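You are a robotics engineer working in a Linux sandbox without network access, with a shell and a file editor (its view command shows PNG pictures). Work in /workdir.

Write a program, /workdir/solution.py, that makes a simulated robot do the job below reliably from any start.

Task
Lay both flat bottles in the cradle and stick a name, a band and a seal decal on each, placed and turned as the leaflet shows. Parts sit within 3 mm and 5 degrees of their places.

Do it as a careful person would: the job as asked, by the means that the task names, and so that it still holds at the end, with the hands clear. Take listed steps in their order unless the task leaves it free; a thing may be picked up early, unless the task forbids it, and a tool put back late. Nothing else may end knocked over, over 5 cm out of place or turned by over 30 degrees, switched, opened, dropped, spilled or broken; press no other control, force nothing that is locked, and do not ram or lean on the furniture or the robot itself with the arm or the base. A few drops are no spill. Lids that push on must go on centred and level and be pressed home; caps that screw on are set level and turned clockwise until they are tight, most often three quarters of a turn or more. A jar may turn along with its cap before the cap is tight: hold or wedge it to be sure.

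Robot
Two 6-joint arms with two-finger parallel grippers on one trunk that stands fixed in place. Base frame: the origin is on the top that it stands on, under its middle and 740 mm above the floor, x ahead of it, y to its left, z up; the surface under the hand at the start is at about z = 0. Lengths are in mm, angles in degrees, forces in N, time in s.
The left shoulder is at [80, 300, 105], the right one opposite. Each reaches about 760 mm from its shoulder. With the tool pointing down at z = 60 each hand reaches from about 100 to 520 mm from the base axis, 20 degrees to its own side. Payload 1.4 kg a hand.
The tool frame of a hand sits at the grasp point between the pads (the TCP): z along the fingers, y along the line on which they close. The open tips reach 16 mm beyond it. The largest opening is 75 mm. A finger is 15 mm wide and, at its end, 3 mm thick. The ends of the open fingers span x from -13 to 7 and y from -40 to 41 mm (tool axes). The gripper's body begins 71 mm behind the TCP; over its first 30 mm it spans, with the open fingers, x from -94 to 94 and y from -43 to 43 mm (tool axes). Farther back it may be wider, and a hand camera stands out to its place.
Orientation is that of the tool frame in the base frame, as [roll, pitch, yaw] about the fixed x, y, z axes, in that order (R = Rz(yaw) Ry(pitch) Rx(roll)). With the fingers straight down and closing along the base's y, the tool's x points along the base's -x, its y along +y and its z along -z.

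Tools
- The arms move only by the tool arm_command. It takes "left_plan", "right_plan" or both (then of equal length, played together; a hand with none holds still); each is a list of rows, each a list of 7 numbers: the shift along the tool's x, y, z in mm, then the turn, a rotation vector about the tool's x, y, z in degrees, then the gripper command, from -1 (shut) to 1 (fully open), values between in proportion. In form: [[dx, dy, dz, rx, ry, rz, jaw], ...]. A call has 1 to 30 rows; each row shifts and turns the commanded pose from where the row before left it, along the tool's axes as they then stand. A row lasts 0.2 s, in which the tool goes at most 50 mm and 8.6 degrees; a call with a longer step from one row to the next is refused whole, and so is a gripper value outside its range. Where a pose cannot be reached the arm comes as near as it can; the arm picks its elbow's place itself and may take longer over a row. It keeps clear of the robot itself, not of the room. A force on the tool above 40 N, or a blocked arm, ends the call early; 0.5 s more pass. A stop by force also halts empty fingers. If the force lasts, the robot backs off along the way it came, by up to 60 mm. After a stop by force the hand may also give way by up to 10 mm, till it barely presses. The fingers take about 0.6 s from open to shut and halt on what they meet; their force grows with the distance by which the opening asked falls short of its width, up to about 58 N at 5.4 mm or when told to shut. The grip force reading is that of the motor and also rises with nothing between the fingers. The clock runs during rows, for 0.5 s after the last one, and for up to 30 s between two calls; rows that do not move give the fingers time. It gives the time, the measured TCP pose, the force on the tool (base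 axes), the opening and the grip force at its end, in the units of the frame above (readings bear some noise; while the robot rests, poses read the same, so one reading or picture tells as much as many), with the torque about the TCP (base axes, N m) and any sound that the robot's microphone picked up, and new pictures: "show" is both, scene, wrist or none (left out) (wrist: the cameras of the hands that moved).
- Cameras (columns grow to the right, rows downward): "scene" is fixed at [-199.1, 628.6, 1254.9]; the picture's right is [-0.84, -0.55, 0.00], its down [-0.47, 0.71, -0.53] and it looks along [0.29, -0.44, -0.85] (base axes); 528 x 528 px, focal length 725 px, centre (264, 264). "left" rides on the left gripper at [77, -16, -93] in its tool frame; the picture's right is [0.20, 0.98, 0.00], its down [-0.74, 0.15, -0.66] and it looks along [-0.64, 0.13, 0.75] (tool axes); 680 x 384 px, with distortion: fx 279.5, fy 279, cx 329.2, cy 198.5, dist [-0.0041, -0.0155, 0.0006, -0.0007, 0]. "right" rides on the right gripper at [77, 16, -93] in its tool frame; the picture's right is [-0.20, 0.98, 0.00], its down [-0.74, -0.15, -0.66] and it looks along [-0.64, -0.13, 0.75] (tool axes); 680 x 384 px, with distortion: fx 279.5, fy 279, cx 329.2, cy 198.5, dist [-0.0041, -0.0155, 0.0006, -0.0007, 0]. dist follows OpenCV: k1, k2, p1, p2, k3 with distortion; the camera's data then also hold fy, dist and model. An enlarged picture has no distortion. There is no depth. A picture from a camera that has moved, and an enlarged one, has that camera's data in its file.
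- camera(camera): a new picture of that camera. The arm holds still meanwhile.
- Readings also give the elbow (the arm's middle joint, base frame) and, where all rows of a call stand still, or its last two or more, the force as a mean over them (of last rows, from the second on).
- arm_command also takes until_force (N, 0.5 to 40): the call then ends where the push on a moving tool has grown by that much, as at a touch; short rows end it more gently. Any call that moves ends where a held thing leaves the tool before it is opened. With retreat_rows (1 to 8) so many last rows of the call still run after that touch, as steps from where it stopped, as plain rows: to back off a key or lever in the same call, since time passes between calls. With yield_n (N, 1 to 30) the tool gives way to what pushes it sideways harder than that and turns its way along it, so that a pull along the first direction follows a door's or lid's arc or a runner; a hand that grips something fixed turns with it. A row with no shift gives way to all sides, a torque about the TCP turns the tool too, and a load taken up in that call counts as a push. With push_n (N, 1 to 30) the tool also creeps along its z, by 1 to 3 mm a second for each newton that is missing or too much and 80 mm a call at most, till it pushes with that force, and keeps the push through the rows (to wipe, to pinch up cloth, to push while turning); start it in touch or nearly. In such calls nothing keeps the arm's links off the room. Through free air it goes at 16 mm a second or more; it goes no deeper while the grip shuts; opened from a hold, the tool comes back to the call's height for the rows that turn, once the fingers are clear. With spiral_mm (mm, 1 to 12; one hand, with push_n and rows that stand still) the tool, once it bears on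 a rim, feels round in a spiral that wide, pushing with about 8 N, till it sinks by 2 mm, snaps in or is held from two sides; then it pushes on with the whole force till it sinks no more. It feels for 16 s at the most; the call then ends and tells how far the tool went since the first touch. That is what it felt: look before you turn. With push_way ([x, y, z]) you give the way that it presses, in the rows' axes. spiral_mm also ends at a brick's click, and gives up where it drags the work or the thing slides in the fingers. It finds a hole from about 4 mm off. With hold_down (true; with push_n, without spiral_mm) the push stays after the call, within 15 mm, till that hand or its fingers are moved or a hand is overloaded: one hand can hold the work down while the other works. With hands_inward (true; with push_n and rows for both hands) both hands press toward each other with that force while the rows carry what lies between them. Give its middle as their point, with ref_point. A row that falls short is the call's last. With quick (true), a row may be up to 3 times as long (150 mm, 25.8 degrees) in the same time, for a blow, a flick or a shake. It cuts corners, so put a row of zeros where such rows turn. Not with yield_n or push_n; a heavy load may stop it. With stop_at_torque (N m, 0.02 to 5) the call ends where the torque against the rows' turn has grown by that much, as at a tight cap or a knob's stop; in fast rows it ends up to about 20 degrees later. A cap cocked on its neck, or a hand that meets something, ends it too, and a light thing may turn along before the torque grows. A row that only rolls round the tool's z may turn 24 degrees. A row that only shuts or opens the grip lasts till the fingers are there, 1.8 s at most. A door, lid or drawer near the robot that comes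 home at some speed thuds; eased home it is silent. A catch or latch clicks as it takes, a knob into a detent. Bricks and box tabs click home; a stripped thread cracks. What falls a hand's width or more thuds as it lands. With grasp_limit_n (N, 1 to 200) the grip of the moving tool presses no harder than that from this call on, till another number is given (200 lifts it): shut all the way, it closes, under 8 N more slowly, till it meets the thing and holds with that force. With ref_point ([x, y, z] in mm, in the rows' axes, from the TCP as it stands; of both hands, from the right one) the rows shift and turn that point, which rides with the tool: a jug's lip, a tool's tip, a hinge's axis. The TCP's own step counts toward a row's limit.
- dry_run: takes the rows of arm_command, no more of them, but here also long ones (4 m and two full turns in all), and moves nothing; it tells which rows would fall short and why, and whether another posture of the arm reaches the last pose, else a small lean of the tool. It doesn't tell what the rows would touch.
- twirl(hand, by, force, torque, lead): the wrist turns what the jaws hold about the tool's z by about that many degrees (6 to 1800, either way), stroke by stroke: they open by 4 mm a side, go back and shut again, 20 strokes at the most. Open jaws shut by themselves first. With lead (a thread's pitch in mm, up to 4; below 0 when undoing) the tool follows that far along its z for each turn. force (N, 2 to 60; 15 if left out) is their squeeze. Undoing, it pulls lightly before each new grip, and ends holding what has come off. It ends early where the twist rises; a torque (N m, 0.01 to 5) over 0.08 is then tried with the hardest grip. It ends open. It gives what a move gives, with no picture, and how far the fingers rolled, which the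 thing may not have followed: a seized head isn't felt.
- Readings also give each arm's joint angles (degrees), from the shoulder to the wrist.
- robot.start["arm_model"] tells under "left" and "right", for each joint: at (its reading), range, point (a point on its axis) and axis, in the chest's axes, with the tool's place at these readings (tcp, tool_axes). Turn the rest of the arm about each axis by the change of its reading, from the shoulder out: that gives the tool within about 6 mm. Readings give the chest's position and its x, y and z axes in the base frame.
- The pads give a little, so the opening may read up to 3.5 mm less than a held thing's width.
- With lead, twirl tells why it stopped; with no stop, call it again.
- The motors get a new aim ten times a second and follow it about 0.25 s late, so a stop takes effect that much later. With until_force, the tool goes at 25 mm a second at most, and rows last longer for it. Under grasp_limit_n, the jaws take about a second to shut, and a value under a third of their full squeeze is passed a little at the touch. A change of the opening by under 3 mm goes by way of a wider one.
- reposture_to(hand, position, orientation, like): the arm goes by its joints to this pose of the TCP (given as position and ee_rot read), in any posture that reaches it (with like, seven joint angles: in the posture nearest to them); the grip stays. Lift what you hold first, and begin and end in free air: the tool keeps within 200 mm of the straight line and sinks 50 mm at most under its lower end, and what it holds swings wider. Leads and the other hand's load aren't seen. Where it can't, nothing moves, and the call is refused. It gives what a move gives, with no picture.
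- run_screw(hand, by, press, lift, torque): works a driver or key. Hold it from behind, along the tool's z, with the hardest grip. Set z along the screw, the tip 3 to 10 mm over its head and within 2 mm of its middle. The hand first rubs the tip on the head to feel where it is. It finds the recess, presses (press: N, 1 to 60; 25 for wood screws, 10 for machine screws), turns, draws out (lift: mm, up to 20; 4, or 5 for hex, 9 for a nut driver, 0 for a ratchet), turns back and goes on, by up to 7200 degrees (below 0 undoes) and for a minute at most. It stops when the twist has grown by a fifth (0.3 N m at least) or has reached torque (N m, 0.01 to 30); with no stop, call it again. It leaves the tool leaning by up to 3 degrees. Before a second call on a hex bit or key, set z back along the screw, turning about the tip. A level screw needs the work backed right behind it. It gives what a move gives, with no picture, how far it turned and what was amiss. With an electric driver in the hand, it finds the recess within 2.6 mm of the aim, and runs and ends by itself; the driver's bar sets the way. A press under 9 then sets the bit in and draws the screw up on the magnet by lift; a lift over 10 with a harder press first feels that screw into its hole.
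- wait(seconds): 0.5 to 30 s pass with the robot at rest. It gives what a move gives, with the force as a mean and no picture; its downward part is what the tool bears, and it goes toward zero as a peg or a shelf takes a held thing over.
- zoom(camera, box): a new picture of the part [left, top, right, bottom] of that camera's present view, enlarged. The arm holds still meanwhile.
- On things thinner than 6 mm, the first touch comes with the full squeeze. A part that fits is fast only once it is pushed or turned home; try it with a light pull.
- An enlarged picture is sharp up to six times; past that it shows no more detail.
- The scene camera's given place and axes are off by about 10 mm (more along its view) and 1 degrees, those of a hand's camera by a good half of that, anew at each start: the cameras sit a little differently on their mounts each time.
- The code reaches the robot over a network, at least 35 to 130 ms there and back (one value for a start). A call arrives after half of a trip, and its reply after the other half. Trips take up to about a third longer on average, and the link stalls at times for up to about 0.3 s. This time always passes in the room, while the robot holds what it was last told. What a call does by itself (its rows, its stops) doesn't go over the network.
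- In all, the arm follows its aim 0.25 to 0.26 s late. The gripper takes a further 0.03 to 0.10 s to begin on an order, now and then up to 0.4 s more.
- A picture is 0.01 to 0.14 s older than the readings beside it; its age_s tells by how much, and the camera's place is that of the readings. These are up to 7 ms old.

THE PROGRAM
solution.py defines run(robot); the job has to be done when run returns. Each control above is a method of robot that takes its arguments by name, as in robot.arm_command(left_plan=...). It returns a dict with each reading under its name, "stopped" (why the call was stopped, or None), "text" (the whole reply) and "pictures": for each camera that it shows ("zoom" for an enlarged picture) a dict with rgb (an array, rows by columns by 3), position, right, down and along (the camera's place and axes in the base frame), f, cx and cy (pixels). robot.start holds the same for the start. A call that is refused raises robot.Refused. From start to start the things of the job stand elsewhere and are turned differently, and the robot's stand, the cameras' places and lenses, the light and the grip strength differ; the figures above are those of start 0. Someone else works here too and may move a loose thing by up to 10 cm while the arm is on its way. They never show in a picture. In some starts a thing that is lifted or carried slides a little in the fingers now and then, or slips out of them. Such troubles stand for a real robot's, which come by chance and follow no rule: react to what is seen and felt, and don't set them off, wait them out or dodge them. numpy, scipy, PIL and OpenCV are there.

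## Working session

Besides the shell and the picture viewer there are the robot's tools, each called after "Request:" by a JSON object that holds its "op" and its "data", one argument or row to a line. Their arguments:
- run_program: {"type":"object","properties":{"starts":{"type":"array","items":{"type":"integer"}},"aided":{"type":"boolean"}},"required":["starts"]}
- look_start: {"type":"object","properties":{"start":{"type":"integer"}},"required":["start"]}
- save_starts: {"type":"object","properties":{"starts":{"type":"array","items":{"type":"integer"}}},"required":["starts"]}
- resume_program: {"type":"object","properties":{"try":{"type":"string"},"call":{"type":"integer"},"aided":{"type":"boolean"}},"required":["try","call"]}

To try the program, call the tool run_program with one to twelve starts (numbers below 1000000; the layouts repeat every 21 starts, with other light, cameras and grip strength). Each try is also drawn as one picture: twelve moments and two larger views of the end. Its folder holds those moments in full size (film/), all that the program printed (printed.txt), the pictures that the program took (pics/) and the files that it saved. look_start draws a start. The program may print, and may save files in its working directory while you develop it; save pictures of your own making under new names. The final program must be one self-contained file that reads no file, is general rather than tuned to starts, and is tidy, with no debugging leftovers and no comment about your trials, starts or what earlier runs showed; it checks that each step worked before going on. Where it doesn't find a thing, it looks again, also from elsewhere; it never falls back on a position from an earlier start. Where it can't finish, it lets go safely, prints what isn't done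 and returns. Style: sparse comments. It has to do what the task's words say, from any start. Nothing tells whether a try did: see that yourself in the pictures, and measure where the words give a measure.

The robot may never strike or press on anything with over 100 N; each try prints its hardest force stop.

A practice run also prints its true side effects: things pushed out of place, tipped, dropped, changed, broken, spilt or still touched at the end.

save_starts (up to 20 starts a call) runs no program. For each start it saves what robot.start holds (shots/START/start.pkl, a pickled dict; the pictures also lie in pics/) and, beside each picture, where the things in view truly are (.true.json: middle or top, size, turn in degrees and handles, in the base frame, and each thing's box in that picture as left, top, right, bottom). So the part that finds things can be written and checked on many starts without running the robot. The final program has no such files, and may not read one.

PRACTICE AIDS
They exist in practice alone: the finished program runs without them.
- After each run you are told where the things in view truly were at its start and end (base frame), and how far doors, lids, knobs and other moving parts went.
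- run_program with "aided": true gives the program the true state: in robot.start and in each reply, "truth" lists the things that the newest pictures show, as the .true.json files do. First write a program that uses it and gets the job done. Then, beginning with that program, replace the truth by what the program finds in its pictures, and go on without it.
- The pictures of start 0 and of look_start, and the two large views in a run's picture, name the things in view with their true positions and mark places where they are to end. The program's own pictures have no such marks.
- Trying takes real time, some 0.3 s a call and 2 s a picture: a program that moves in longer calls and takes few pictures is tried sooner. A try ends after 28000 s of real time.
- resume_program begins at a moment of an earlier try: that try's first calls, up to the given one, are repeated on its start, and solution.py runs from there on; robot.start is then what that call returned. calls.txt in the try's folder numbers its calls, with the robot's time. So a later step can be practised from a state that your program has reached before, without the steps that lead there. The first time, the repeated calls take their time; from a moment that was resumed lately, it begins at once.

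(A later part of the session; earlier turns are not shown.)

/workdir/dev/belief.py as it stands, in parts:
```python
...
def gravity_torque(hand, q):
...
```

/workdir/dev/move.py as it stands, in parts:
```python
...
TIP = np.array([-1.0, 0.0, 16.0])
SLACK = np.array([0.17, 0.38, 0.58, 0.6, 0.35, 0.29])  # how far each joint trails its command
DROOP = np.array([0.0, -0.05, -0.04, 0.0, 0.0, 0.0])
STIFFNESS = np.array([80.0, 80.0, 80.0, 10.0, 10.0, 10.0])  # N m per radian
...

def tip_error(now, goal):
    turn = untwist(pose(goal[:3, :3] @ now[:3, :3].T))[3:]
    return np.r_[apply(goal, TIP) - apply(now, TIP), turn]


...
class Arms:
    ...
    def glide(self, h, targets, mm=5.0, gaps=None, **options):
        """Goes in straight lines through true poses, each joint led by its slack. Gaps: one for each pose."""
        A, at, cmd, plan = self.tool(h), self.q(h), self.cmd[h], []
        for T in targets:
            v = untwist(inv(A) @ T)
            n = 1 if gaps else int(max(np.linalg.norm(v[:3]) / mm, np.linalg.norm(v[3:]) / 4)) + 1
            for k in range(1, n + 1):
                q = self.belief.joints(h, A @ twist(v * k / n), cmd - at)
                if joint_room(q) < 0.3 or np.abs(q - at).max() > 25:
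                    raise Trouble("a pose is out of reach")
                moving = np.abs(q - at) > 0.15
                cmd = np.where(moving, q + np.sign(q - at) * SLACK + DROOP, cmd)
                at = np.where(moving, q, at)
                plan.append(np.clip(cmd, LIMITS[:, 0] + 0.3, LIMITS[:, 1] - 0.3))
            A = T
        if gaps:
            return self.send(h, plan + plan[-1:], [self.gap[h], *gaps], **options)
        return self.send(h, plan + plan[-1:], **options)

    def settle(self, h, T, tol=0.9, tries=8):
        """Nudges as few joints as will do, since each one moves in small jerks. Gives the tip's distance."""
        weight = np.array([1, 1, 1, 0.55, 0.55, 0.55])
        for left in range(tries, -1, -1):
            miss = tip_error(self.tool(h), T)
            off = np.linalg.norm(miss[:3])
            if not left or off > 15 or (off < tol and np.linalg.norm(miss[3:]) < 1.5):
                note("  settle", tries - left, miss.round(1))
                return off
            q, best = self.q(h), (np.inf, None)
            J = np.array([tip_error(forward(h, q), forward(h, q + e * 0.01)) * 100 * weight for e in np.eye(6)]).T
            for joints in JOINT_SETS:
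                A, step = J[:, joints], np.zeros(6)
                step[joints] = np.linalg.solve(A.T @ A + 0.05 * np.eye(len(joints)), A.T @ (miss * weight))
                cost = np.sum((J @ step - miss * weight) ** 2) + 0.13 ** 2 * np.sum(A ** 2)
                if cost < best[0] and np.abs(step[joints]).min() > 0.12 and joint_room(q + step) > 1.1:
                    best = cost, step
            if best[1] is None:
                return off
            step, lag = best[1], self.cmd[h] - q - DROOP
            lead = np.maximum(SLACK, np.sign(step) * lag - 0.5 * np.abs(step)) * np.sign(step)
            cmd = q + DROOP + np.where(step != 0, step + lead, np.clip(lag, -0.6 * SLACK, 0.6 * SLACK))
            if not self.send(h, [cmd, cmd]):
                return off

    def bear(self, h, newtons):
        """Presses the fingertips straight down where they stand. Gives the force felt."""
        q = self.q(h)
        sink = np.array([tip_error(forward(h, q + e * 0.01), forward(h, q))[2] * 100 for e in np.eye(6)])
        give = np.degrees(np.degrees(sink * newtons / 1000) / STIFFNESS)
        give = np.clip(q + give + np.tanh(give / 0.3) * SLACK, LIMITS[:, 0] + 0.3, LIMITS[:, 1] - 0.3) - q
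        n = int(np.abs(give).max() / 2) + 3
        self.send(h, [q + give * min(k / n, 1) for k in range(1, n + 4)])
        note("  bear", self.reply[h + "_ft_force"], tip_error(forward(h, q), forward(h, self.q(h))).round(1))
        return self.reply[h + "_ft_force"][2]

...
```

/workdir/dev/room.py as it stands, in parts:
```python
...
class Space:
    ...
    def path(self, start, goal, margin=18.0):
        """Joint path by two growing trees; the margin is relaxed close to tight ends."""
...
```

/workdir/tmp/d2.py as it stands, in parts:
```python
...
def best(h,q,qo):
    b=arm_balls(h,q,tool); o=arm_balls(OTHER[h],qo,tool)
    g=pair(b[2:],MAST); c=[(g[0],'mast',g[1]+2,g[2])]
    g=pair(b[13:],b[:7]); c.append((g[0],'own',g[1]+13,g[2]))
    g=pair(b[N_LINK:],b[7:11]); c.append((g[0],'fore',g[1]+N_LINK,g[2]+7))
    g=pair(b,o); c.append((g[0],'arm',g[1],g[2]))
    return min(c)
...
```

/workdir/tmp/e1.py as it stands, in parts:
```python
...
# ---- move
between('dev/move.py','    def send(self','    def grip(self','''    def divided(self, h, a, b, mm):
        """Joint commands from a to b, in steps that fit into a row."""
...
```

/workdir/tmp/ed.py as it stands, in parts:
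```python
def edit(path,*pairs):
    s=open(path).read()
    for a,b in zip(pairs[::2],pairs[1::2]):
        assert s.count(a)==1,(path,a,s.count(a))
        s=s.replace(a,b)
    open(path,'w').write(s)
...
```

```bash
cd /workdir; cat dev/plan.py dev/eyes.py dev/scout.py
```

```text
# ---------------------------------------------------------------- choosing grips

Pinch = namedtuple("Pinch", "hand flip skew pick lay")
Grasp = namedtuple("Grasp", "hand flip lean along")
PARK = np.array([-50, -15, 85, 70, 90, 0.0])
HOVER, DEPTH, BITE = 42.0, 7.0, 13.5
FINGER_EDGES = np.array([(x, y, z) for z in range(16, -36, -6) for y in (0, 2 + (16 - z) * 0.17)
                         for x in (6, -7 - (16 - z) * 0.6 - max(-6 - z, 0) * 0.3)])


def patch(T, a, b, z=30.0):
    return apply(T, [(i * a, j * b, z) for i in np.linspace(-1, 1, 5) for j in np.linspace(-1, 1, 5)])


def parked_balls(hand):
    return arm_balls(hand, PARK, hand_balls(hand, 75))


def finger_points(gap):
    return np.concatenate([(FINGER_EDGES + (0, gap / 2, 0)) * (1, s, 1) for s in (1, -1)])


def pinch_pose(frame, pinch, pitch, x, z, gap):
    """Tool pose with the lower finger's tip at (x, z) of a frame whose x runs along the decal, away from the hand."""
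    R = rot("y", pitch) @ np.array([[0, 0, 1], [1, 0, 0], [0, 1, 0]]) @ rot("y", pinch.skew) @ rot("z", 180 * pinch.flip)
    return frame @ pose(R, (x, 0, z) + rot("y", pitch)[:, 2] * gap / 2 - R @ TIP)


def fold_frame(T, kind):
    """From a decal's middle to the line along which its pinched flap folds up."""
    return T @ pose(None, (DECALS[kind].flap - DECALS[kind].length / 2, 0, 0))


def ray(pitch):
    return np.array([-math.cos(math.radians(pitch)), math.sin(math.radians(pitch))])


def pinch_depth(kind, pitch, skew):
    """Opening for the scoop, and how far the flap's end reaches past the middle of the fingertips."""
    flap, (back, up), corner = DECALS[kind].flap, ray(pitch), 6 * abs(math.sin(math.radians(skew)))
    depth = min(DEPTH, flap - 3.5 - corner, (-2 * flap * math.sin(math.radians(pitch - 10)) * back - 2) / up - corner)
    return ((depth + corner) * up + 2) / -back, depth


def scoop_path(kind, pitch, skew):
    """Openings, and places of the lower fingertip from behind the flap's end until the flap is ready to be pinched.

    The jaws shut in bites, each from the last place, since one long stroke would shove the decal along. They meet
    a little above the fold, so that they lift it instead of driving it into the liner."""
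    flap, (gap, depth) = DECALS[kind].flap, pinch_depth(kind, pitch, skew)
    gaps = np.linspace(gap, 0, math.ceil(gap / BITE) + 1)
    raised = pitch - math.degrees(math.asin((gaps[-2] / 2 - 1.5) / flap))
    way = [flap * ray(raised * t) - depth * ray(pitch) for t in np.linspace(0, 1, 5)]
    return gaps, [way[0] - (6, 0), *way]


def fold_path(kind, pitch, stand, drag=6.0):
    """Places of the fingertips from where the held decal lies flat up to where only its far end touches.

    From the third on, the decal is too steep for its glue to take, and its far end lies up to `drag` farther on."""
    third, way = DECALS[kind].flap, [stand * ray(pitch)]
    for far, share in zip((0, *np.linspace(18, pitch, 4)), (0, 0, 0.25, 0.6, 1)):
        way.append((2 * third + share * drag, 0) + third * (ray(far) + ray((pitch + 2 * far) / 3)) + way[0])
    return way


def dab_pose(place, R, spot, z=0.0):
    """The shut fingertips' lowest part stands over a spot of a decal."""
    tips = np.r_[FINGER[:4], FINGER[:4] * (1, -1, 1)] @ R.T
    lowest = tips[tips[:, 2] < tips[:, 2].min() + 1].mean(0)
    return pose(R, apply(place, (*spot, z)) - lowest)


def standoff(T):
    return shifted(T @ pose(None, (0, 0, -40)), z=12)


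def skim_height(pitch, skew):
    """Height of the lower fingertip's inner edge as the finger just clears a surface."""
    back, up = ray(pitch)
    return 0.3 - 2 * back + 6 * abs(math.sin(math.radians(skew))) * up


class Planner(Eyes):
    """Knows the room and chooses how to hold things."""

    def boxes(self, without=None):
        thing, here, out = self.belief.thing, np.eye(4), []
        out.append(box(here, (480, -700, 0), (700, 700, 72)))
        if self.leaflet is None:
            out.append(box(pose(rot("y", 27), (345, 0, 0)), (0, -420, -20), (100, 420, 300)))
        else:
            out.append(box(self.leaflet @ pose(rot("y", 27)), (0, -214, -20), (100, 214, 300)))
        if any(key not in self.belief.known and key != without for key in THINGS):
            out.append(box(here, (60, -600, 0), (480, 600, 78)))
        for key in self.things():
            if key == CRADLE:
                out.append(box(thing(key), (-96, -112, 0), (92, 112, BED_Z)))
                out.append(box(thing(key), (138, -60, 0), (162, 60, 56)))
                out += [box(thing(key), (x0, -112, 0), (x1, 112, 44)) for x0, x1 in ((-93, -62), (30, 80))]
            elif key == without:
                continue
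            elif key[0] == "feeder":
                out.append(box(thing(key), (FEEDER_EDGE, -66, 0), (41, 66, LINER_Z)))
                out += [box(self.on_feeder(decal), (-DECALS[decal[0]].length / 2, -11, -1), (0, 11, 0.5))
                        for decal, (side, _) in self.slots.items() if side == key[1] and decal != without]
            else:
                out.append(box(thing(key), (-87, -29, 0), (87, 29, BOTTLE_TOP)))
        return out

    def space(self, h, gap=None, without=None, other=None):
        tool = hand_balls(h, self.gap[h] if gap is None else gap)
        if h in self.holding:
            tool, without = np.r_[self.holding[h][1], tool], self.holding[h][0]
        other = self.body(OTHER[h]) + (0, 0, 0, 15) if other is None else other
        B = self.belief
        return Space(h, self.boxes(without), other, tool, B.base(h, B.x), B.bias(self.stance(h), B.x))

    def on_feeder(self, decal):
        side, T = self.slots[decal]
        return self.belief.thing(("feeder", side)) @ T

    def on_bottle(self, decal):
        d = DECALS[decal[0]]
        return self.belief.thing(("bottle", decal[1])) @ flat_pose(d.along, 0, d.turn, BOTTLE_TOP + 0.15)

    def strain(self, h, steps, without=None, other=None):
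        """How awkward the worst of some (pose, gap) is for the arm: 0 if easy, None if out of the question."""
        other, worst, spaces = parked_balls(OTHER[h]) if other is None else other, 0.0, {}
        qs = [self.belief.joints(h, T) for T, _ in steps]
        if min(map(joint_room, qs)) < 1.8:
            return None
        for q, (T, gap) in zip(qs, steps):
            if gap not in spaces:
                spaces[gap] = self.space(h, gap, without, other)
            room, robot = spaces[gap].room_gaps(q)[:-N_TIP].min(), spaces[gap].robot_gaps(q).min()
            fingers = spaces[gap].distance(apply(T, finger_points(gap))).min()
            if room < 6 or robot < 11 or fingers < 0.4:
                return None
            worst = max(worst, max(20 - room, 0) + max(28 - robot, 0) + 2 * max(8 - joint_room(q), 0))
        return worst

    def best_pitch(self, decal, pinch, place, picking, limit=np.inf):
        """The least awkward pitch at which to take a decal from a place or to lay it there, and its cost."""
        kind, best = decal[0], (limit, None)
        for pitch in sorted(range(30, DECALS[kind].steepest + 1 if picking else 91, 5), key=lambda p: abs(p - 48)):
            price, (gap, depth) = 0.02 * (pitch - 48) ** 2, pinch_depth(kind, pitch, pinch.skew)
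            flap = DECALS[kind].flap
            stand = flap - pinch_depth(kind, 50, pinch.skew)[1]
            flat = stand * ray(pitch)
            if picking:
                way = scoop_path(kind, pitch, pinch.skew)[1]
                tips = [(tip, gap) for tip in (way[0] + 22 * ray(pitch), way[0], way[1], way[-1])]
                tips += [(flat, 0), (flat + (0, DECALS[kind].length * 0.8), 0)]
                price += 4 * max(6 - depth - 3 * abs(math.sin(math.radians(pinch.skew))), 0) ** 2
                price += 15 * (pitch == DECALS[kind].steepest)
            else:
                skim = (-flap - 4, skim_height(pitch, pinch.skew))
                tips = [(flat, 0), (fold_path(kind, pitch, stand)[-1] + (0, 20), 0), (skim, 12)]
            if price < best[0] and (depth > 1 or not picking):
                steps = [(pinch_pose(fold_frame(place, kind), pinch, pitch, *tip, gap), gap) for tip, gap in tips]
                strain = self.strain(pinch.hand, steps, decal)
                if strain is not None and price + strain < best[0]:
                    best = price + strain, pitch
        return best

    def supposing(self, key, T, question, *arguments):
        """The answer to a question if a thing stood at T."""
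        i = self.belief.at[key]
        kept, self.belief.x[i] = self.belief.x[i], (*T[:2, 3], yaw_of(T))
        answer = question(*arguments)
        self.belief.x[i] = kept
        return answer

    def ways_to_lay(self, decal):
        """Pinches that would do at the bottle with the decal's feeder out of the way, and the least they cost."""
        options, feeder = [], ("feeder", self.slots[decal][0])
        for h, flip, skew in itertools.product(SIDE, (0, 1), range(-45, 46, 15)):
            pinch, extra = Pinch(h, flip, skew, 0, 0), 0.35 * abs(skew) + 3 * (h != decal[1])
            cost, pitch = self.supposing(feeder, flat_pose(-999, 0, 0), self.best_pitch, decal, pinch,
                                         self.on_bottle(decal), False)
            if pitch is not None:
                options.append((cost + extra, extra, pinch))
        return sorted(options)

    def choose_pinch(self, decal, lays, limit=np.inf):
        best = (limit, None)
        for least, extra, pinch in lays:
            cost, pick = self.best_pitch(decal, pinch, self.on_feeder(decal), True, best[0] - least)
            if pick is not None:
                more, lay = self.best_pitch(decal, pinch, self.on_bottle(decal), False, best[0] - cost - extra)
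                if lay is not None:
                    best = cost + more + extra, pinch._replace(pick=pick, lay=lay)
        return best

    def grasp_pose(self, bottle, grasp):
        R = rot("y", 180 + grasp.lean) @ rot("z", 180 * grasp.flip)
        return bottle @ pose(R, (grasp.along, 0, 22.5))

    def grasp_strain(self, key, bottle, grasp):
        T = self.grasp_pose(bottle, grasp)
        return self.strain(grasp.hand, [(T, 75), (shifted(T, z=HOVER), 75)], key)

    def choose_grasp(self, key, goal, failed):
        options = []
        for h, flip, lean, along in itertools.product(SIDE, (0, 1), range(-36, 37, 9), (-10, -30, 8, -45, 16)):
            grasp = Grasp(h, flip, lean, along)
            cost = 0.25 * abs(lean) + 0.5 * abs(along + 10) + 4 * flip + 3 * (h != key[1])
            cost += sum(max(0, 12 - abs(g.lean - lean) / 3 - abs(g.along - along) / 3) for g in failed if g[:2] == grasp[:2])
            for place in (self.belief.thing(key), goal):
                strain = self.grasp_strain(key, place, grasp)
                if strain is None:
                    break
                cost += strain
            else:
                options.append((cost, grasp))
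        if not options:
            raise Trouble("no grasp fits")
        note("grasp", min(options))
        return min(options)[1]

    def viewpoint(self, h, points, dist, steep=50, away=(), busy=()):
        """Joints from which the hand's camera has the points in sight, if possible not from the places `away`.

        The other arm is parked or else `busy`, filling these sets of balls in turn; the picture is due at the first."""
        mount, lens, middle, options = self.belief.mount(h), self.lens[h], points.mean(0), []
        mask, now, rng = finger_mask(lens, mount, self.gap[h], 4), self.q(h), self.rng
        for _ in range(6000 if busy else 3000):
            tilt, far = rng.uniform(0, steep), rng.uniform(0.85, 1.5 if busy else 1.3)
            D = rot("z", rng.uniform(0, 360)) @ rot("y", 180 - tilt)
            R = D @ rot("z", rng.uniform(0, 360)) @ rot("x", rng.uniform(-25, 8)) @ rot("y", rng.uniform(-22, 22))
            C = pose(R, middle - D[:, 2] * far * dist)
            q = inverse(h, C @ inv(mount))
            if joint_room(q) > 4:
                uv = lens.pixel(apply(inv(C), points))
                seen = lens.inside(uv, 12) & (sample(mask, uv) < 0.5)
                if busy:
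                    seen &= ~behind_balls(points - C[:3, 3], busy[0] - (*C[:3, 3], 0))
                crowd = sum(max(0.0, 1 - np.linalg.norm(C[:3, 3] - p) / (0.6 * dist)) for p in away)
                effort = 0.7 * tilt + 0.1 * np.abs(q - now).max() + 40 * abs(far - 1) + 80 * crowd
                options.append(((400 if busy else 150) * (1 - seen.mean()) + effort, C))
        space = self.space(h, other=np.concatenate(busy) + (0, 0, 0, 22) if busy else parked_balls(OTHER[h]))
        for cost, C in sorted(options, key=lambda o: o[0]):
            q = self.belief.joints(h, C @ inv(mount))
            if joint_room(q) > 3 and space.clearance(q) > 24:
                return cost, h, q
        return np.inf, h, None

    def lookout(self, decal, h, poses, away):
        """Joints from which the free hand sees the bottle and the decal's far part while hand h lays it."""
        d, tool = DECALS[decal[0]], hand_balls(h, 6)
        busy = [arm_balls(h, self.belief.joints(h, T), tool) for T in poses]
        part = patch(self.on_bottle(decal) @ pose(None, (d.flap / 2 + 4, 0, 0)), d.flap - 4, 11, 0)
        return self.viewpoint(OTHER[h], np.r_[part, part, self.extent(("bottle", decal[1]))], 200, 55, away, busy)

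    def extent(self, key):
        size = {"cradle": (85, 100, BED_Z), "feeder": (55, 66, LINER_Z), "bottle": (92, 34, BOTTLE_TOP)}[key[0]]
        return patch(self.belief.thing(key), *size)


# ---------------------------------------------------------------- looking

class Eyes(Arms):
    """Finds the things and keeps the belief up to date."""

    def __init__(self, robot):
        super().__init__(robot)
        self.slots = {(kind, side): (side, flat_pose(*d.on_feeder, 0, LINER_Z + 0.3))
                      for kind, d in DECALS.items() for side in SIDE}
        self.holding, self.leaflet, self.rng = {}, None, np.random.default_rng(0)

    def things(self, h=None):
        return [k for k in THINGS + [("held", h)] if k in self.belief.known]

    def solids(self, key):
        if key == CRADLE:
            return cradle_solids([side for side in SIDE if not self.belief.rest.get(("bottle", side))])
        if key[0] == "feeder":
            return feeder_solids(key, self.stock(key[1]))
        return [Solid(key, BOTTLE, "red", 18, 16 if key[0] == "bottle" and self.belief.rest[key] else -1)]

    def stock(self, side):
        return [(kind, T) for (kind, _), (feeder, T) in self.slots.items() if feeder == side]

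    def seat(self, side):
        return self.belief.thing(CRADLE) @ pose(None, (SEAT_X, SIDE[side] * BED_Y, SEAT_Z))

    def body(self, h):
        return arm_balls(h, self.q(h), hand_balls(h, self.opening(h)))

    def shoot(self, h, points=None):
        """A picture from a hand's camera; an enlarged one of the points, if there are any."""
        if points is None:
            picture = self.robot.camera(camera=h)["pictures"][h]
        else:
            lens = self.lens[h]
            uv = lens.pixel(apply(inv(self.tool(h) @ self.belief.mount(h)), points))
            size = lens.size * np.clip((np.ptp(uv, axis=0) / lens.size).max(), 0.25, 0.9)
            corner = np.clip((uv.min(0) + uv.max(0) - size) / 2, 0, lens.size - size)
            picture = self.robot.zoom(camera=h, box=[int(v) for v in (*corner, *(corner + size))])["pictures"]["zoom"]
        view = View(picture, self.stance(h))
        view.balls = np.r_[MAST, self.body(OTHER[h]), self.body(h)[:12]]
        return self.prepare(view)

    def prepare(self, view):
        h = view.stance.hand
        view.mask = finger_mask(view, self.belief.mount(h), view.stance.gap)
        view.screens = [(key, b) for key in self.things(h) for b in screens_of(key)]
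        return view

    def accept(self, fit):
        self.belief.x, self.belief.P = fit.x, fit.P

    def find_fingers(self, views):
        """The camera's place on the hand, from the fingers' outline against the brighter backgrounds."""
        h, view = views[0].stance.hand, copy.copy(views[0])
        grey = np.sort([v.rgb.mean(2) for v in views], 0)[-2].astype(np.float32)
        view.maps = {"dark": -cv2.GaussianBlur(np.minimum(grey, np.median(grey[:190])), (0, 0), 0.6)}
        fit = self.belief.fit(view, finger_solids(h, view.stance.gap))
        good, tried = fit.hits.get(("fingers", h), (0, 1))
        note("fingers", h, good, tried, fit.x[self.belief.at[h, "mount"]])
        if good > 0.7 * tried:
            self.accept(fit)
        return good > 0.7 * tried

    def update(self, view, keys=None):
        """Fits the known things to a picture. Gives those that were confirmed and those that were missed."""
        keys, missed = self.things(view.stance.hand) if keys is None else keys, set()
        for key in keys:
            self.belief.loosen(key, 0.04)
        while keys:
            fit = self.belief.fit(view, [s for key in keys for s in self.solids(key)])
            share = {key: good / tried for key, (good, tried) in fit.hits.items() if tried >= 12}
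            note("  fit", {k: v.tolist() for k, v in fit.hits.items()}, round(fit.surprise, 1))
            if not share:
                break
            worst = min(share, key=share.get)
            if share[worst] > 0.3 and fit.surprise < 45:
                if sum(good for good, _ in fit.hits.values()) < 25:
                    break
                self.accept(fit)
                return {key for key, (good, tried) in fit.hits.items() if good >= max(25, tried / 2)}, missed
            keys = [key for key in share if key != worst]
            missed.add(worst)
        return set(), missed

    def region(self, key):
        x, y = PLAN[..., 0], PLAN[..., 1]
        region = (x > 40) & (x < 460)
        if key != CRADLE:
            middle = self.belief.thing(CRADLE)[1, 3] if CRADLE in self.belief.known else 0.0
            region &= SIDE[key[1]] * (y - middle) > 20
        for other in self.things():
            if other != key and other[0] == key[0]:
                region &= np.linalg.norm(PLAN - self.belief.thing(other)[:2, 3], axis=2) > 70
        return region

    def guesses(self, view, key):
        """Places (x, y, yaw, level) where a thing may be, going by the colours in a picture."""
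        z, parts = pattern(key[0], self.stock(key[-1]))
        plan = plan_view(view, self.belief.camera(view), z)
        yaws = range(-180, 180, 5) if key[0] == "feeder" and len(parts) > 2 else range(-90, 90, 5)
        score, (x, y, yaw) = best_match([plan], parts, yaws, self.region(key))
        places = [(x, y, yaw, 0.0)] if score > 0.55 else []
        if key[0] == "bottle" and places:
            places.append((*((x, y) - 26 * rot("z", yaw)[:2, 0]), wrap(yaw + 180), 0.0))
        if key[0] == "bottle" and CRADLE in self.belief.known:
            seat = self.seat(key[1])
            places.append((*seat[:2, 3], yaw_of(seat), SEAT_Z))
        return places

    def detect(self, view, key):
        """Looks for a thing anywhere in the picture, and takes it into the belief if its edges bear that out."""
        before, best = self.belief, (0.55, self.belief)
        view.screens = [s for s in view.screens if s[0] != key]
        for *place, level in self.guesses(view, key):
            self.belief = copy.deepcopy(before)
            self.belief.set(key, (3.5, 3.5, 2.5), place)
            self.belief.rest[key] = level
            if not level:
                self.belief.attach(view, key)
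            fit = self.belief.fit(view, self.solids(key))
            good, tried = fit.hits.get(key, (0, 1))
            share = good / tried - 0.06 * (key[0] == "bottle" and abs(place[2]) > 90)
            note("  detect", key, np.array(place), level, good, tried, fit.x[self.belief.at[key]])
            if good >= 40 and share > best[0]:
                self.accept(fit)
                best = share, self.belief
        self.belief = best[1]
        self.prepare(view)

    def find_leaflet(self, views):
        z, parts = pattern("leaflet")
        plans = [plan_view(v, self.belief.camera(v), z) for v in views]
        score, place = best_match(plans, parts, range(-30, 31, 3), PLAN[..., 0] > 300)
        note("leaflet", round(score, 2), place)
        self.leaflet = flat_pose(*place) if score > 0.4 else None


# ---------------------------------------------------------------- going about and looking round

def area(x, y, a=130, b=130):
    return patch(flat_pose(x, y, 0), a, b)


class Scout(Planner):
    """Moves the arms through the room, one at a time, and finds the things."""

    def travel(self, h, goal, alone=True):
        if alone:
            self.park(OTHER[h])
        if h in self.adrift:
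            self.cmd[h] = self.q(h)
        for margin in (22.0, 12.0):
            way = self.space(h).path(self.cmd[h], goal, margin)
            if way is not None:
                if not self.follow(h, way):
                    raise Trouble("the %s arm was stopped on its way" % h)
                return
        raise Trouble("there is no free way for the %s arm" % h)

    def travel_to(self, h, T, alone=True):
        q = self.belief.joints(h, T)
        if joint_room(q) < 0.5:
            raise Trouble("a pose is out of reach")
        self.travel(h, q, alone)
        self.resync(h)

    def park(self, h):
        if np.abs(self.q(h) - PARK).max() > 5:
            self.travel(h, PARK, False)

    def look_at(self, points, dist, hands=SIDE, steep=50, away=()):
        options = [self.viewpoint(h, points, dist, steep, away) for h in hands]
        _, h, q = min(options, key=lambda o: o[0] + 15 * (np.abs(self.q(o[1]) - PARK).max() < 5))
        if q is None:
            raise Trouble("there is no place to look from")
        self.travel(h, q)
        return self.shoot(h)

    def scan(self, view, keys=THINGS):
        self.update(self.prepare(view))
        for key in keys:
            if key not in self.belief.known:
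                self.detect(view, key)

    def replay(self, views):
        for view in views:
            self.belief.moved(view.stance.hand, 90)
            self.scan(view)

    def survey(self):
        for h in SIDE:
            self.follow(h, [self.cmd[h], np.array([self.cmd[h][0], -12, 93, 83, 90, 0])])
            self.park(h)
        views = {}
        for h, s in SIDE.items():
            areas = [area(160, 470 * s, 110, 70), area(280, 380 * s), area(250, 200 * s), area(230, 30 * s, 150)]
            views[h] = [self.look_at(points, 330, [h]) for points in areas]
            while not self.find_fingers(views[h]):
                if len(views[h]) > 7:
                    raise Trouble("the %s fingers can't be made out" % h)
                views[h].append(self.look_at(area(280, self.rng.uniform(100, 450) * s, 60, 60), 260, [h]))
            self.replay(views[h][::-1])
        self.find_leaflet(views["left"] + views["right"])
        for key in THINGS:
            if key not in self.belief.known:
                self.search(key)
        for h in ("right", "left"):
            places = []
            for _ in range(2):
                views[h].append(self.look_at(self.extent(CRADLE), 230, [h], away=places))
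                self.update(views[h][-1])
                places.append(views[h][-1].told[:3, 3])
        self.belief.doubt(0.08)
        for h in ("right", "left"):
            self.find_fingers(views[h])
            self.replay(views[h])

    def search(self, key, near=None):
        self.belief.forget(key)
        s = SIDE.get(key[-1], 0)
        areas = [area(270, 350 * s), area(160, 470 * s, 110, 90), area(240, 180 * s), area(340, 480 * s), area(200, 40 * s)]
        places = []
        for points in ([] if near is None else [area(*near)]) + areas * 2:
            view = self.look_at(points, 330, away=places)
            self.scan(view, [key])
            if key in self.belief.known:
                return view
            places.append(view.told[:3, 3])
        raise Trouble("the %s can't be found" % " ".join(key[::-1]))

    def locate(self, key, hands=SIDE, away=()):
        """Takes a close look at a thing, and looks for it anew if it isn't where it was."""
        for _ in range(3):
            if key not in self.belief.known:
                self.search(key)
            view = self.look_at(self.extent(key), 200, hands, 40, away)
            if self.confirm(view, key):
                return view
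            away = [*away, view.told[:3, 3]]
            if key not in self.belief.known:
                self.search(key, self.belief.thing(key)[:2, 3])
        raise Trouble("the %s can't be made out" % " ".join(key[::-1]))

    def confirm(self, view, key):
        found, missed = self.update(view)
        if key in missed and key != CRADLE:
            self.belief.forget(key)
            self.detect(view, key)
        return key in found

    def expect(self, h, key):
        """A look on the way to a thing. A thing that has moved ends the step; a poor view of it doesn't."""
        view, before = self.shoot(h), self.belief.thing(key)
        if key in self.update(view)[1]:
            self.detect(view, key)
            if np.any(np.array(apart(before, self.belief.thing(key))) > 5):
                raise Trouble("the %s has moved" % key[0])
            return False
        return True
```

```bash
cd /workdir; cat dev/belief.py; cat dev/devtools.py; cat tmp/l.sh tmp/w.sh tmp/rp.sh
```

```text
# ---------------------------------------------------------------- where things and hands truly are

Fit = namedtuple("Fit", "x P hits surprise")
MASSES = [(1, (0, 0, 130), 1.3), (2, (-50, 0, 125), 1.0), (3, (-40, 0, 60), 0.45), (4, (0, 0, 0), 0.4),
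          (5, (5, 0, 85), 0.7)]


def gravity_torque(hand, q):
    F, s = link_frames(hand, q), SIDE[hand]
    axes = [-s * F[0][:3, 2], F[1][:3, 1], F[2][:3, 1], F[3][:3, 1], -s * F[4][:3, 0], -s * F[5][:3, 2]]
    torque = np.zeros(6)
    for k, centre, mass in MASSES:
        p = apply(F[k], centre)
        for j in range(k + 1):
            d = p - F[j][:3, 3]
            torque[j] += 0.00981 * mass * (d[0] * axes[j][1] - d[1] * axes[j][0])
    return torque


class Stance:
    """An arm as its motors read it; `lag` is command less reading."""

    def __init__(self, hand, q, lag=np.zeros(6), gap=75.0):
        self.hand, self.q, self.gap = hand, q, gap
        self.load, self.push = gravity_torque(hand, q), np.tanh(lag / 0.2)


class Belief:
    """Kalman filter over the arms' errors, the cameras' mounts and the places of things."""

    def __init__(self, mounts):
        self.mounts, self.at, self.rest, self.known = mounts, {}, {}, set()
        self.x, self.P, self.prior = np.zeros(0), np.zeros((0, 0)), np.zeros(0)
        for h in SIDE:
            self.set((h, "base"), (4, 4, 4, 0.9, 0.9, 0.9))
            self.set((h, "joint"), (1.2, 0.8, 1.0, 1.3, 1.3, 1.3))
            self.set((h, "sag"), (0.01, 0.06, 0.08, 0.3, 0.4, 0.4), (0, 0.06, 0.05, 0.4, 0.4, 0.4))
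            self.set((h, "play"), (0.06,) * 6, (-0.14, -0.05, -0.04, -0.06, -0.05, -0.07))
            self.set((h, "mount"), (4, 4, 11, 0.6, 0.6, 0.6))
            self.set((h, "now"), (0.1,) * 6)

    def set(self, key, sigma, value=0.0):
        if key not in self.at:
            n = len(self.x)
            self.at[key] = np.arange(n, n + len(sigma))
            self.x, self.P, self.prior = (np.pad(a, (0, len(sigma))) for a in (self.x, self.P, self.prior))
        i = self.at[key]
        self.x[i], self.P[i], self.P[:, i] = value, 0, 0
        self.P[i, i], self.prior[i] = np.square(sigma), sigma if key[0] in SIDE else 30
        self.known.add(key)

    def doubt(self, keep):
        """Keeps only this share of what the pictures have told, before they are gone through again."""
        P = np.linalg.inv(keep * np.linalg.inv(self.P) + (1 - keep) * np.diag(self.prior ** -2))
        self.P = (P + P.T) / 2

    def forget(self, key):
        """The states stay in place, unused until the thing is set anew."""
        self.known.discard(key)

    def loosen(self, key, sigma):
        i = self.at[key]
        self.P[i, i] += np.square(sigma)

    def moved(self, hand, degrees):
        """The part of an arm's error that no model covers fades as the arm moves."""
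        i, keep = self.at[hand, "now"], math.exp(-degrees / 25) * 0.9
        self.x[i] *= keep
        self.P[i] *= keep
        self.P[:, i] *= keep
        self.P[i, i] += 0.1 ** 2 * (1 - keep ** 2)

    def base(self, hand, x):
        foot = pose(None, (60, 300 * SIDE[hand], 0))
        return foot @ twist(x[self.at[hand, "base"]]) @ inv(foot)

    def bias(self, st, x):
        part = {k: x[self.at[st.hand, k]] for k in ("joint", "sag", "play", "now")}
        return part["joint"] + part["now"] + part["sag"] * st.load + part["play"] * st.push

    def tool(self, st, x=None):
        x = self.x if x is None else x
        return self.base(st.hand, x) @ forward(st.hand, st.q + self.bias(st, x))

    def joints(self, hand, T, lag=np.zeros(6)):
        """Readings at which the tool is truly at T."""
        q = inverse(hand, inv(self.base(hand, self.x)) @ T)
        return None if q is None else q - self.bias(Stance(hand, q, lag), self.x)

    def mount(self, hand, x=None):
        return self.mounts[hand] @ twist((self.x if x is None else x)[self.at[hand, "mount"]])

    def camera(self, view, x=None):
        return self.tool(view.stance, x) @ self.mount(view.stance.hand, x)

    def thing(self, key, x=None):
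        """A lying thing's pose in the room; a held one's pose in the tool's frame."""
        v = (self.x if x is None else x)[self.at[key]]
        return self.rest[key] @ twist(v) if key[0] == "held" else flat_pose(*v, self.rest.get(key, 0.0))

    def seen_from(self, view, key, x=None):
        x = self.x if x is None else x
        if key[0] in ("fingers", "held"):
            T = inv(self.mount(key[1], x))
            return T @ self.thing(key, x) if key[0] == "held" else T
        return inv(self.camera(view, x)) @ self.thing(key, x)

    def slope(self, view, key):
        """How a thing's pose in the camera's frame changes with the state."""
        parts = [key] if key in self.at else []
        parts += [(view.stance.hand, k) for k in ("mount", "base", "joint", "sag", "play", "now")]
        J, back = np.zeros((6, len(self.x))), inv(self.seen_from(view, key))
        for i in np.concatenate([self.at[k] for k in parts]):
            x = self.x.copy()
            x[i] += 0.01
            D = self.seen_from(view, key, x) @ back
            J[:, i] = np.r_[D[:3, 3], D[2, 1], D[0, 2], D[1, 0]] / 0.01
        return J

    def attach(self, view, key):
        """A thing that was just placed by a picture shares the error of that picture's camera."""
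        J, i = self.slope(view, key), self.at[key]
        weight = np.c_[np.eye(3), np.cross(np.eye(3), self.seen_from(view, key)[:3, 3]).T]
        weight = np.r_[weight, np.c_[np.zeros((3, 3)), 60 * np.eye(3)]]
        own, F = weight @ J[:, i], np.eye(len(self.x))
        J[:, i] = 0
        F[i] -= np.linalg.lstsq(own, weight @ J, rcond=None)[0]
        self.P = F @ self.P @ F.T

    def covered(self, view, Q, x=None):
        """Which points, given in the camera's frame, are hidden by fingers, arms or things."""
        boxes = [(self.seen_from(view, key, x) @ T, half) for key, (T, half) in view.screens]
        balls = placed(inv(self.camera(view, x)), view.balls)
        return (sample(view.mask, view.pixel(Q)) > 0.5) | behind_boxes(Q, boxes) | behind_balls(Q, balls)

    def contours(self, view, solids, x):
        """For each solid, the points of its outline that should be in sight."""
        out = []
        for solid in solids:
            T = self.seen_from(view, solid.key, x)
            p, normal = outline(view, T, solid.corners)
            ok = p[:, 2] > solid.cut
            if solid.key[0] != "fingers" and len(p):
                ok &= ~self.covered(view, apply(T, p), x)
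            if ok.any():
                out.append((solid, p[ok], normal[ok], view.pixel(apply(T, p[ok]))))
        return out

    def gradient(self, view, key, p, normal, x, slopes):
        Q = apply(self.seen_from(view, key, x), p)
        g = np.c_[normal, -(normal * Q[:, :2]).sum(1) / Q[:, 2]] * view.f[0] / Q[:, 2:]
        return view.pixel(Q), np.c_[g, np.cross(Q, g)] @ slopes[key]

    def search(self, view, solids, slopes):
        """Tries out the few ways in which the picture is most uncertain; gives the best state and its roughness."""
        parts = self.contours(view, solids, self.x)
        if sum(len(p) for _, p, _, _ in parts) < 12:
            return self.x, 0.0
        J = np.concatenate([np.stack([self.gradient(view, s.key, p, n * 0 + e, self.x, slopes)[1] for e in np.eye(2)], 1)
                            for s, p, n, _ in parts])
        root = np.linalg.cholesky(self.P)
        U, S, Vt = np.linalg.svd(J.reshape(-1, len(self.x)) @ root, full_matrices=False)
        spread = S / math.sqrt(len(J))
        n = min(int((spread > 2).sum()), 4)
        if not n:
            return self.x, 3 * spread[0]
        step = max(2.5, (np.prod(6.6 * spread[:n]) / 30000) ** (1 / n))
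        z = np.stack(np.meshgrid(*[np.arange(-int(3.3 * s / step), int(3.3 * s / step) + 1) * step / s
                                   for s in spread[:n]]), -1).reshape(-1, n)
        z = z[(z ** 2).sum(1) < 11].astype(np.float32)
        modes, score, k = (U[:, :n] * S[:n]).reshape(-1, 2, n).astype(np.float32), -0.4 * (z ** 2).sum(1), 0
        every = len(J) // 160 + 1
        for solid, p, normal, uv in parts:
            at = uv[::every].astype(np.float32) + np.einsum("nij,hj->hni", modes[k:k + len(p):every], z)
            fall = -(sample(colour_slope(view, solid.colour, 0.6 * step), at) * normal[::every]).sum(2)
            score += np.clip(fall / (2 * solid.least), -0.3, 1).sum(1)
            k += len(p)
        return self.x + root @ Vt[:n].T @ z[np.argmax(score)], 1.5 * step + 3 * spread[n]

    def fit(self, view, solids):
        """State and covariance that agree with the picture, and for each thing how many of its edge points did."""
        slopes = {k: self.slope(view, k) for k in {s.key for s in solids}}
        x, reach = self.search(view, solids, slopes)
        grain = max(1.0, view.f[0] / 400)
        x, reach, info = x.copy(), np.clip(reach, 4 * grain, 14 * grain), np.linalg.inv(self.P)
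        while True:
            found, hits = [], {}
            for solid, p, normal, uv in self.contours(view, solids, x):
                offset, steep = find_edges(colour_map(view, solid.colour), uv, normal, reach, solid.least)
                good = steep > 0
                found.append((solid.key, p[good], normal[good], (uv + normal * offset[:, None])[good], len(p)))
            for scale in (reach / 2.5, reach / 4, reach / 5):
                H, pull, hits = info.copy(), info @ (x - self.x), {}
                for key, p, normal, edge, tried in found:
                    uv, J = self.gradient(view, key, p, normal, x, slopes)
                    r = ((uv - edge) * normal).sum(1)
                    w = 1 / (1 + (r / scale) ** 2) ** 1.5 / (2.5 * scale) ** 2
                    H += J.T @ (J * w[:, None])
                    pull += J.T @ (w * r)
                    hits[key] = hits.get(key, 0) + np.array([(np.abs(r) < 1.1 * grain).sum(), tried])
                x -= np.linalg.solve(H, pull)
            if reach <= 2.5 * grain:
                P = np.linalg.inv(H)
                return Fit(x, (P + P.T) / 2, hits, float((x - self.x) @ info @ (x - self.x)))
            reach = max(2.5 * grain, reach * 0.6)


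_log = []
_ctr = [None]


def note(*a):
    if __name__ == "builtins" or globals().get("OFFLINE"):
        return print(*a)
    with open("log.txt", "a") as f:
        print(_ctr[0].n if _ctr[0] else "", *a, file=f)
    if str(a[0]).startswith("TROUBLE"):
        print(_ctr[0].n if _ctr[0] else "", *a)


def overlay(E, v, reach=3):
    B = E.belief
    im = v.rgb[..., ::-1].copy()
    for s, p, n, uv in B.contours(v, [s for k in E.things(v.stance.hand) for s in E.solids(k)], B.x):
        off, st = find_edges(colour_map(v, s.colour), uv, n, reach, s.least)
        for u, o, t in zip(uv, off, st):
            cv2.circle(im, tuple((u * 16).round().astype(int)), 14, (0, 255, 0) if t > 0 and abs(o) < 1.1 else (0, 255, 255) if t > 0 else (255, 0, 255), -1, cv2.LINE_AA, 4)
    return im


def keep(name, rgb):
    import os
    os.makedirs("ov", exist_ok=True)
    cv2.imwrite("ov/%03d%s.jpg" % (_ctr[0].n if _ctr[0] else 0, name), np.clip(rgb, 0, 255).astype(np.uint8)[..., ::-1] if rgb.ndim == 3 else np.clip(rgb, 0, 255).astype(np.uint8))


def _update(self, view, keys=None, _f=Eyes.update):
    out = _f(self, view, keys)
    if _ctr[0]:
        keep("", overlay(self, view)[..., ::-1])
    return out


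Eyes.update = _update


def dump(name, obj):
    import pickle

    class P(pickle.Pickler):
        def persistent_id(self, o):
            return o.__name__ if isinstance(o, type) and o in (Belief, View, Stance, globals().get("Pinch"), globals().get("Grasp"), globals().get("Print"), globals().get("Hold"), globals().get("Push")) else None
    with open(name + ".pkl", "wb") as f:
        P(f).dump(obj)


def undump(path):
    import pickle

    class U(pickle.Unpickler):
        def persistent_load(self, n):
            return globals()[n]
    return U(open(path, "rb")).load()


class Counter:
    def __init__(self, robot, n=0):
        self._r, self.n, self.truth = robot, n, {}
        _ctr[0] = self

    def __getattr__(self, k):
        a = getattr(self._r, k)
        if k in ("start", "Refused"):
            return a

        def f(**kw):
            self.n += 1
            with open("args.txt", "a") as out:
                print(repr((self.n, k, kw)), file=out)
            r = a(**kw)
            self.truth = r.get("truth") or self.truth
            return r
        return f


def checkpoint(job, name):
    job.reply = job.robot.wait(seconds=0.5)
    d = {k: v for k, v in job.__dict__.items() if k not in ("robot", "reply")}
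    dump(name, (job.robot.n, d))
    note("CHECKPOINT", name, job.robot.n, "t", job.reply["t"])


def snapshot(job, name, *extra):
    if NOSNAP:
        return
    d = {k: v for k, v in job.__dict__.items() if k not in ("robot", "reply")}
    dump("%s_%d" % (name, job.robot.n), (job.robot.n, dict(d, extra=extra)))


def restore(cls, robot, path):
    n, d = undump(path)
    job = cls.__new__(cls)
    job.__dict__.update(d)
    job.robot, job.reply = Counter(robot, n), robot.start
    return job


def truth(job, word):
    return [(t["name"][:10], t["centre"], t["yaw"], t["tilt"]) for t in job.robot.truth if word in t["name"] and "carton" not in t["name"]]


def relative(job, decal):
    """True offset of a decal from its place on the bottle, in the decal's axes."""
    T = job.robot.truth
    b = [t for t in T if "bottle" in t["name"]]
    d = [t for t in T if decal[0] in t["name"] and "carton" not in t["name"]]
    if not b or not d:
        return None
    P = job.on_bottle(decal)[:2, 3]
    b, d = (min(l, key=lambda t: np.linalg.norm(t["centre"][:2] - P)) for l in (b, d))
    D = inv(flat_pose(*b["centre"][:2], b["yaw"] + 90) @ flat_pose(DECALS[decal[0]].along, 0, DECALS[decal[0]].turn)) @ flat_pose(*d["centre"][:2], d["yaw"] + 90 * (decal[0] == "name"))
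    return (D[:2, 3].round(1).tolist(), round(yaw_of(D)), d["centre"][2], d["tilt"]) if np.linalg.norm(D[:2, 3]) < 40 else None


np.set_printoptions(precision=2, suppress=True, linewidth=170)
NOSNAP=[]
d=$(ls -d runs/$1* | tail -1); awk -v a=${2:-0} -v b=${3:-99999} '$1>=a && $1<=b' $d/log.txt | grep -v "${4:- fit\|settle\|print\|bear\|lead\|detect}" | sed "s/\[('.*//; s/np.float64//g; s/('\([a-z]*\)', '\(.\)[a-z]*')/\1-\2/g; s/  */ /g" | cut -c1-160
cd /workdir; for d in $(ls -d runs/* | tail -${1:-1}); do grep -v " fit\|settle" $d/log.txt | cut -c1-200; cat $d/printed.txt; done
# run pkl from to hand decal chunk
cd /workdir; sed "s/RUN/$1/g; s/PKL/$2/; s/FROM/$3/g; s/TO /$4 /; s/HAND/$5/; s/DECAL/$6/; s/CHUNK/${7:-30}/g" tmp/replay.py > tmp/exp0.py; sh go.sh
```

```bash
cd /workdir; rm -rf dev_bak3; cp -r dev dev_bak3; cat tmp/ed.py; python - <<'E'
import sys; sys.path.insert(0,'tmp')
from ed import *
edit('dev/move.py',
'''SLACK = np.array([0.17, 0.38, 0.58, 0.6, 0.35, 0.29])  # how far each joint trails its command
DROOP = np.array([0.0, -0.05, -0.04, 0.0, 0.0, 0.0])''',
'''DROOP = np.array([0.0, -0.06, -0.1, -0.02, 0.0, 0.0])''',
'''def tip_error(now, goal):''',
'''def slack(hand, q):
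    """How far each joint trails its command."""
    return (0.23, 0.21, 0.2, 0.55, 0.48, 0.34) + (0, 0.066, 0.06, 0, 0, 0) * np.abs(gravity_torque(hand, q))


def tip_error(now, goal):''',
'''q + np.sign(q - at) * SLACK + DROOP''','''q + np.sign(q - at) * slack(h, q) + DROOP''',
'''            step, lag = best[1], self.cmd[h] - q - DROOP
            lead = np.maximum(SLACK, np.sign(step) * lag - 0.5 * np.abs(step)) * np.sign(step)
            cmd = q + DROOP + np.where(step != 0, step + lead, np.clip(lag, -0.6 * SLACK, 0.6 * SLACK))''',
'''            step, lag, play = best[1], self.cmd[h] - q - DROOP, slack(h, q)
            lead = np.maximum(play, np.sign(step) * lag - 0.5 * np.abs(step)) * np.sign(step)
            cmd = q + DROOP + np.where(step != 0, step + lead, np.clip(lag, -0.6 * play, 0.6 * play))''',
'''np.tanh(give / 0.3) * SLACK''','''np.tanh(give / 0.3) * slack(h, q)''')
E
grep -n SLACK dev/*.py | grep -v "rig1\|arm0"; sh tmp/l.sh 087_start42 0 9999 " fit\|settle\|print\|bear\|lead\|detect\|measure\|now\|let go\|pin\|lookout\|stand\|dab\|held\|seat" | head -70
```

```text
def edit(path,*pairs):
    s=open(path).read()
    for a,b in zip(pairs[::2],pairs[1::2]):
        assert s.count(a)==1,(path,a,s.count(a))
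        s=s.replace(a,b)
    open(path,'w').write(s)
def between(path,a,b,new):
    s=open(path).read(); i=s.index(a); j=s.index(b,i) if b else len(s)
    open(path,'w').write(s[:i]+new+s[j:])
14 fingers left 46 47 [-3.7 -1.61 -2.39 0.06 -0.26 -0.22]
23 fingers right 46 46 [-0.06 0.31 -4.28 -0.04 0.04 0.16]
23 leaflet 0.83 ((411.0), (-21.0), -6)
32 fingers right 46 46 [ 0.65 0.5 -4.47 -0.01 -0.23 0.37]
32 fingers left 45 47 [-3.83 -1.8 -2.38 -0.07 -0.21 -0.13]
40 grasp (0.0, Grasp(hand='left', flip=0, lean=0, along=-10))
87 grasp (0.0, Grasp(hand='right', flip=0, lean=0, along=-10))
127 CHECKPOINT bottles 127 t 188.1
129 effort left 8.010330188600511 [287.74 112.15 31.46]
131 effort right inf [ 246.24 -296.28 -11.96]
131 better place 54.81185872846897 Hold(hand='right', end=-1, tilt=55) (array([ 290. , -221.28]), -36.0)
155 conveyed [ 277.14 -206.18 -34.26] 
161 slid Hold(hand='right', end=-1, tilt=55) [95.15 22.25] [ 277.61 -206.45 -34.22] 
161 effort right 56.693758893653296 [ 277.61 -206.45 -34.22]
162 CHECKPOINT feeders 162 t 259.8
167 name-l 5.96 Pinch(hand='right', flip=1, skew=0, pick=50, lay=60)
253 CHECKPOINT nameleft 253 t 417.1
258 name-r 11.884743091349167 Pinch(hand='right', flip=1, skew=0, pick=50, lay=65)
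348 CHECKPOINT nameright 348 t 589.1
353 band-l 0.16 Pinch(hand='left', flip=0, skew=0, pick=50, lay=50)
419 stopped: 3 (row 3: the arm would meet the robot's body; short by 8.0 mm and 2.0 degrees) right joints allow a turn abou
422 stopped: 1 (row 1: the arm would meet the robot's body; short by 8.0 mm and 2.0 degrees) right joints allow a turn abou
425 stopped: 1 (row 1: the arm would meet the robot's body; short by 6.0 mm and 1.0 degrees) right joints allow a turn abou
428 stopped: 1 (row 1: the arm would meet the robot's body; short by 7.0 mm and 1.0 degrees) right joints allow a turn abou
431 stopped: 1 (row 1: the arm would meet the robot's body; short by 16.0 mm and 4.0 degrees) right joints allow a turn abo
434 stopped: 1 (row 1: the arm would meet the robot's body; short by 23.0 mm and 5.0 degrees) right joints allow a turn abo
437 CHECKPOINT bandleft 437 t 737.9
443 band-r 13.085817473002969 Pinch(hand='left', flip=1, skew=-15, pick=35, lay=50)
533 CHECKPOINT bandright 533 t 899.5
538 seal-l 2.517763688781438 Pinch(hand='left', flip=0, skew=0, pick=50, lay=45)
629 CHECKPOINT sealleft 629 t 1058.9
634 seal-r 32.02175704592904 Pinch(hand='left', flip=1, skew=-15, pick=30, lay=50)
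792 CHECKPOINT sealright 792 t 1305.2
794 astray feeder-r 1.8964819318288901
807 grasp (0.0, Grasp(hand='right', flip=0, lean=0, along=-10))
```

```bash
cd /workdir; sh tmp/l.sh 087_start54 440 600 " fit\|print\|lead\|detect\|settle" | head -70
```

```text
442 bear [-1.1, 0.6, 12.9] [ 3.8 -1.3 -3.6 -0.6 -1. -0.1]
445 bear [0.0, 1.0, 12.7] [ 1.2 -0.2 -2.7 -0.2 -0.6 0.2]
448 bear [-0.5, 0.6, 12.0] [ 0.8 -0.7 -2. -0.3 -0.5 0.1]
451 bear [0.8, 1.5, 13.2] [ 3.4 -1.1 -2.9 -0.4 -1. 0. ]
454 bear [1.1, 0.5, 13.2] [ 2.7 -0.8 -3.1 -0.5 -0.8 0. ]
457 CHECKPOINT bandleft 457 t 776.5
459 seat error right [-0.75 0.41 0. -0.04]
462 measure r band-r 0.88 [-0.02 -0.09 -0.1 ] 1.0 true None 
462 band-r 7.834494599581134 Pinch(hand='left', flip=1, skew=0, pick=35, lay=55)
491 stand [-4.08 5.86] 6.700636270109005
493 measure l band-r 0.13 [0. 0. 0.] 0.0 true None 
495 lookout 50.97876934480976
512 bear [-0.3, -0.9, 5.7] [ 0.1 2.4 -3.5 0.7 -0.4 -0.1]
514 measure r band-r 0.95 [-0.66 2.41 -0.38] 0.2 true ([2.0, 1.0], -1, 66.0, 0) 
514 now [-0.39 1.37 -0.07 -0.02 -0.12 0.05] aim [0. 0. 0. 0. 0. 0.]
524 bear [-0.5, -1.8, 6.3] [ 0.2 1.8 -2.7 0.5 -0.3 -0.1]
526 measure r band-r 0.95 [ 0.39 -1.11 0.05] 1.3 true ([4.0, -4.0], 0, 67.0, 5) 
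526 now [ 0.87 -1.9 1.31 -0.12 -0.4 0.5 ] aim [ 0.48 -1.72 0.43 0. 0. 0.41]
533 bear [0.7, 0.0, 3.9] [ 0.5 5.5 -6.6 1.5 -0.5 0.1]
535 measure r band-r 0.95 [-3.83 0.33 0.05] 0.2 true ([-1.0, -3.0], 0, 66.0, 0) 
535 now [-3.75 0.53 -0.6 0.13 0.65 0.57] aim [ 0.38 -1.04 1.81 0. 0. 0.39]
545 bear [1.1, -1.4, 3.9] [ 0.1 2.2 -4. 0.8 -0.3 -0.1]
547 measure r band-r 0.95 [ 0.95 -0.53 0.17] 0.3 true ([4.0, -3.0], 0, 66.0, 0) 
547 pin 45 ((11.438108427185623), (12, 270, 180, (15.141868182208963), 22.60682758646601, (3.559953218789172)))
555 bear [0.6, 1.6, 10.5] [-2.3 -2. -2.5 -1. 0.4 0.4]
555 let go [-3.32 5.15] 8.8 36 9 [-7.01 2.57] [[-7.8, 1.8], [-7.8, 1.8], [-7.8, 1.8], [-18.7, 1.4]]
564 measure r band-r 0.93 [ 1.11 -2.94 0.29] 1.0 true ([1.0, -3.0], 0, 60.0, 0) 
564 dab right [ 0. -0. -1.] [0.01 1. 0. ]
570 bear [-1.1, 0.7, 14.2] [ 0.9 -0.7 -1. -0.3 -0.3 0. ]
573 bear [-0.6, 0.6, 14.8] [ 0.8 -1.1 -1. -0.3 -0.2 0.1]
576 bear [-0.1, 0.3, 13.8] [ 0.5 -0.5 -0.8 -0.2 -0.2 -0. ]
579 bear [0.6, 0.8, 13.9] [ 1.2 -0.6 -0.9 -0.2 -0.2 -0.1]
582 bear [-0.1, 0.5, 14.0] [ 1. -1. -1.3 -0.3 -0.2 -0.1]
585 CHECKPOINT bandright 585 t 989.6
587 seat error left [ 0.72 0.4 0. -0.15]
590 measure r seal-l 0.95 [ 0.06 -0.04 0.12] 1.0 true None 
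590 seal-l 5.41 Pinch(hand='left', flip=0, skew=15, pick=50, lay=50)
```

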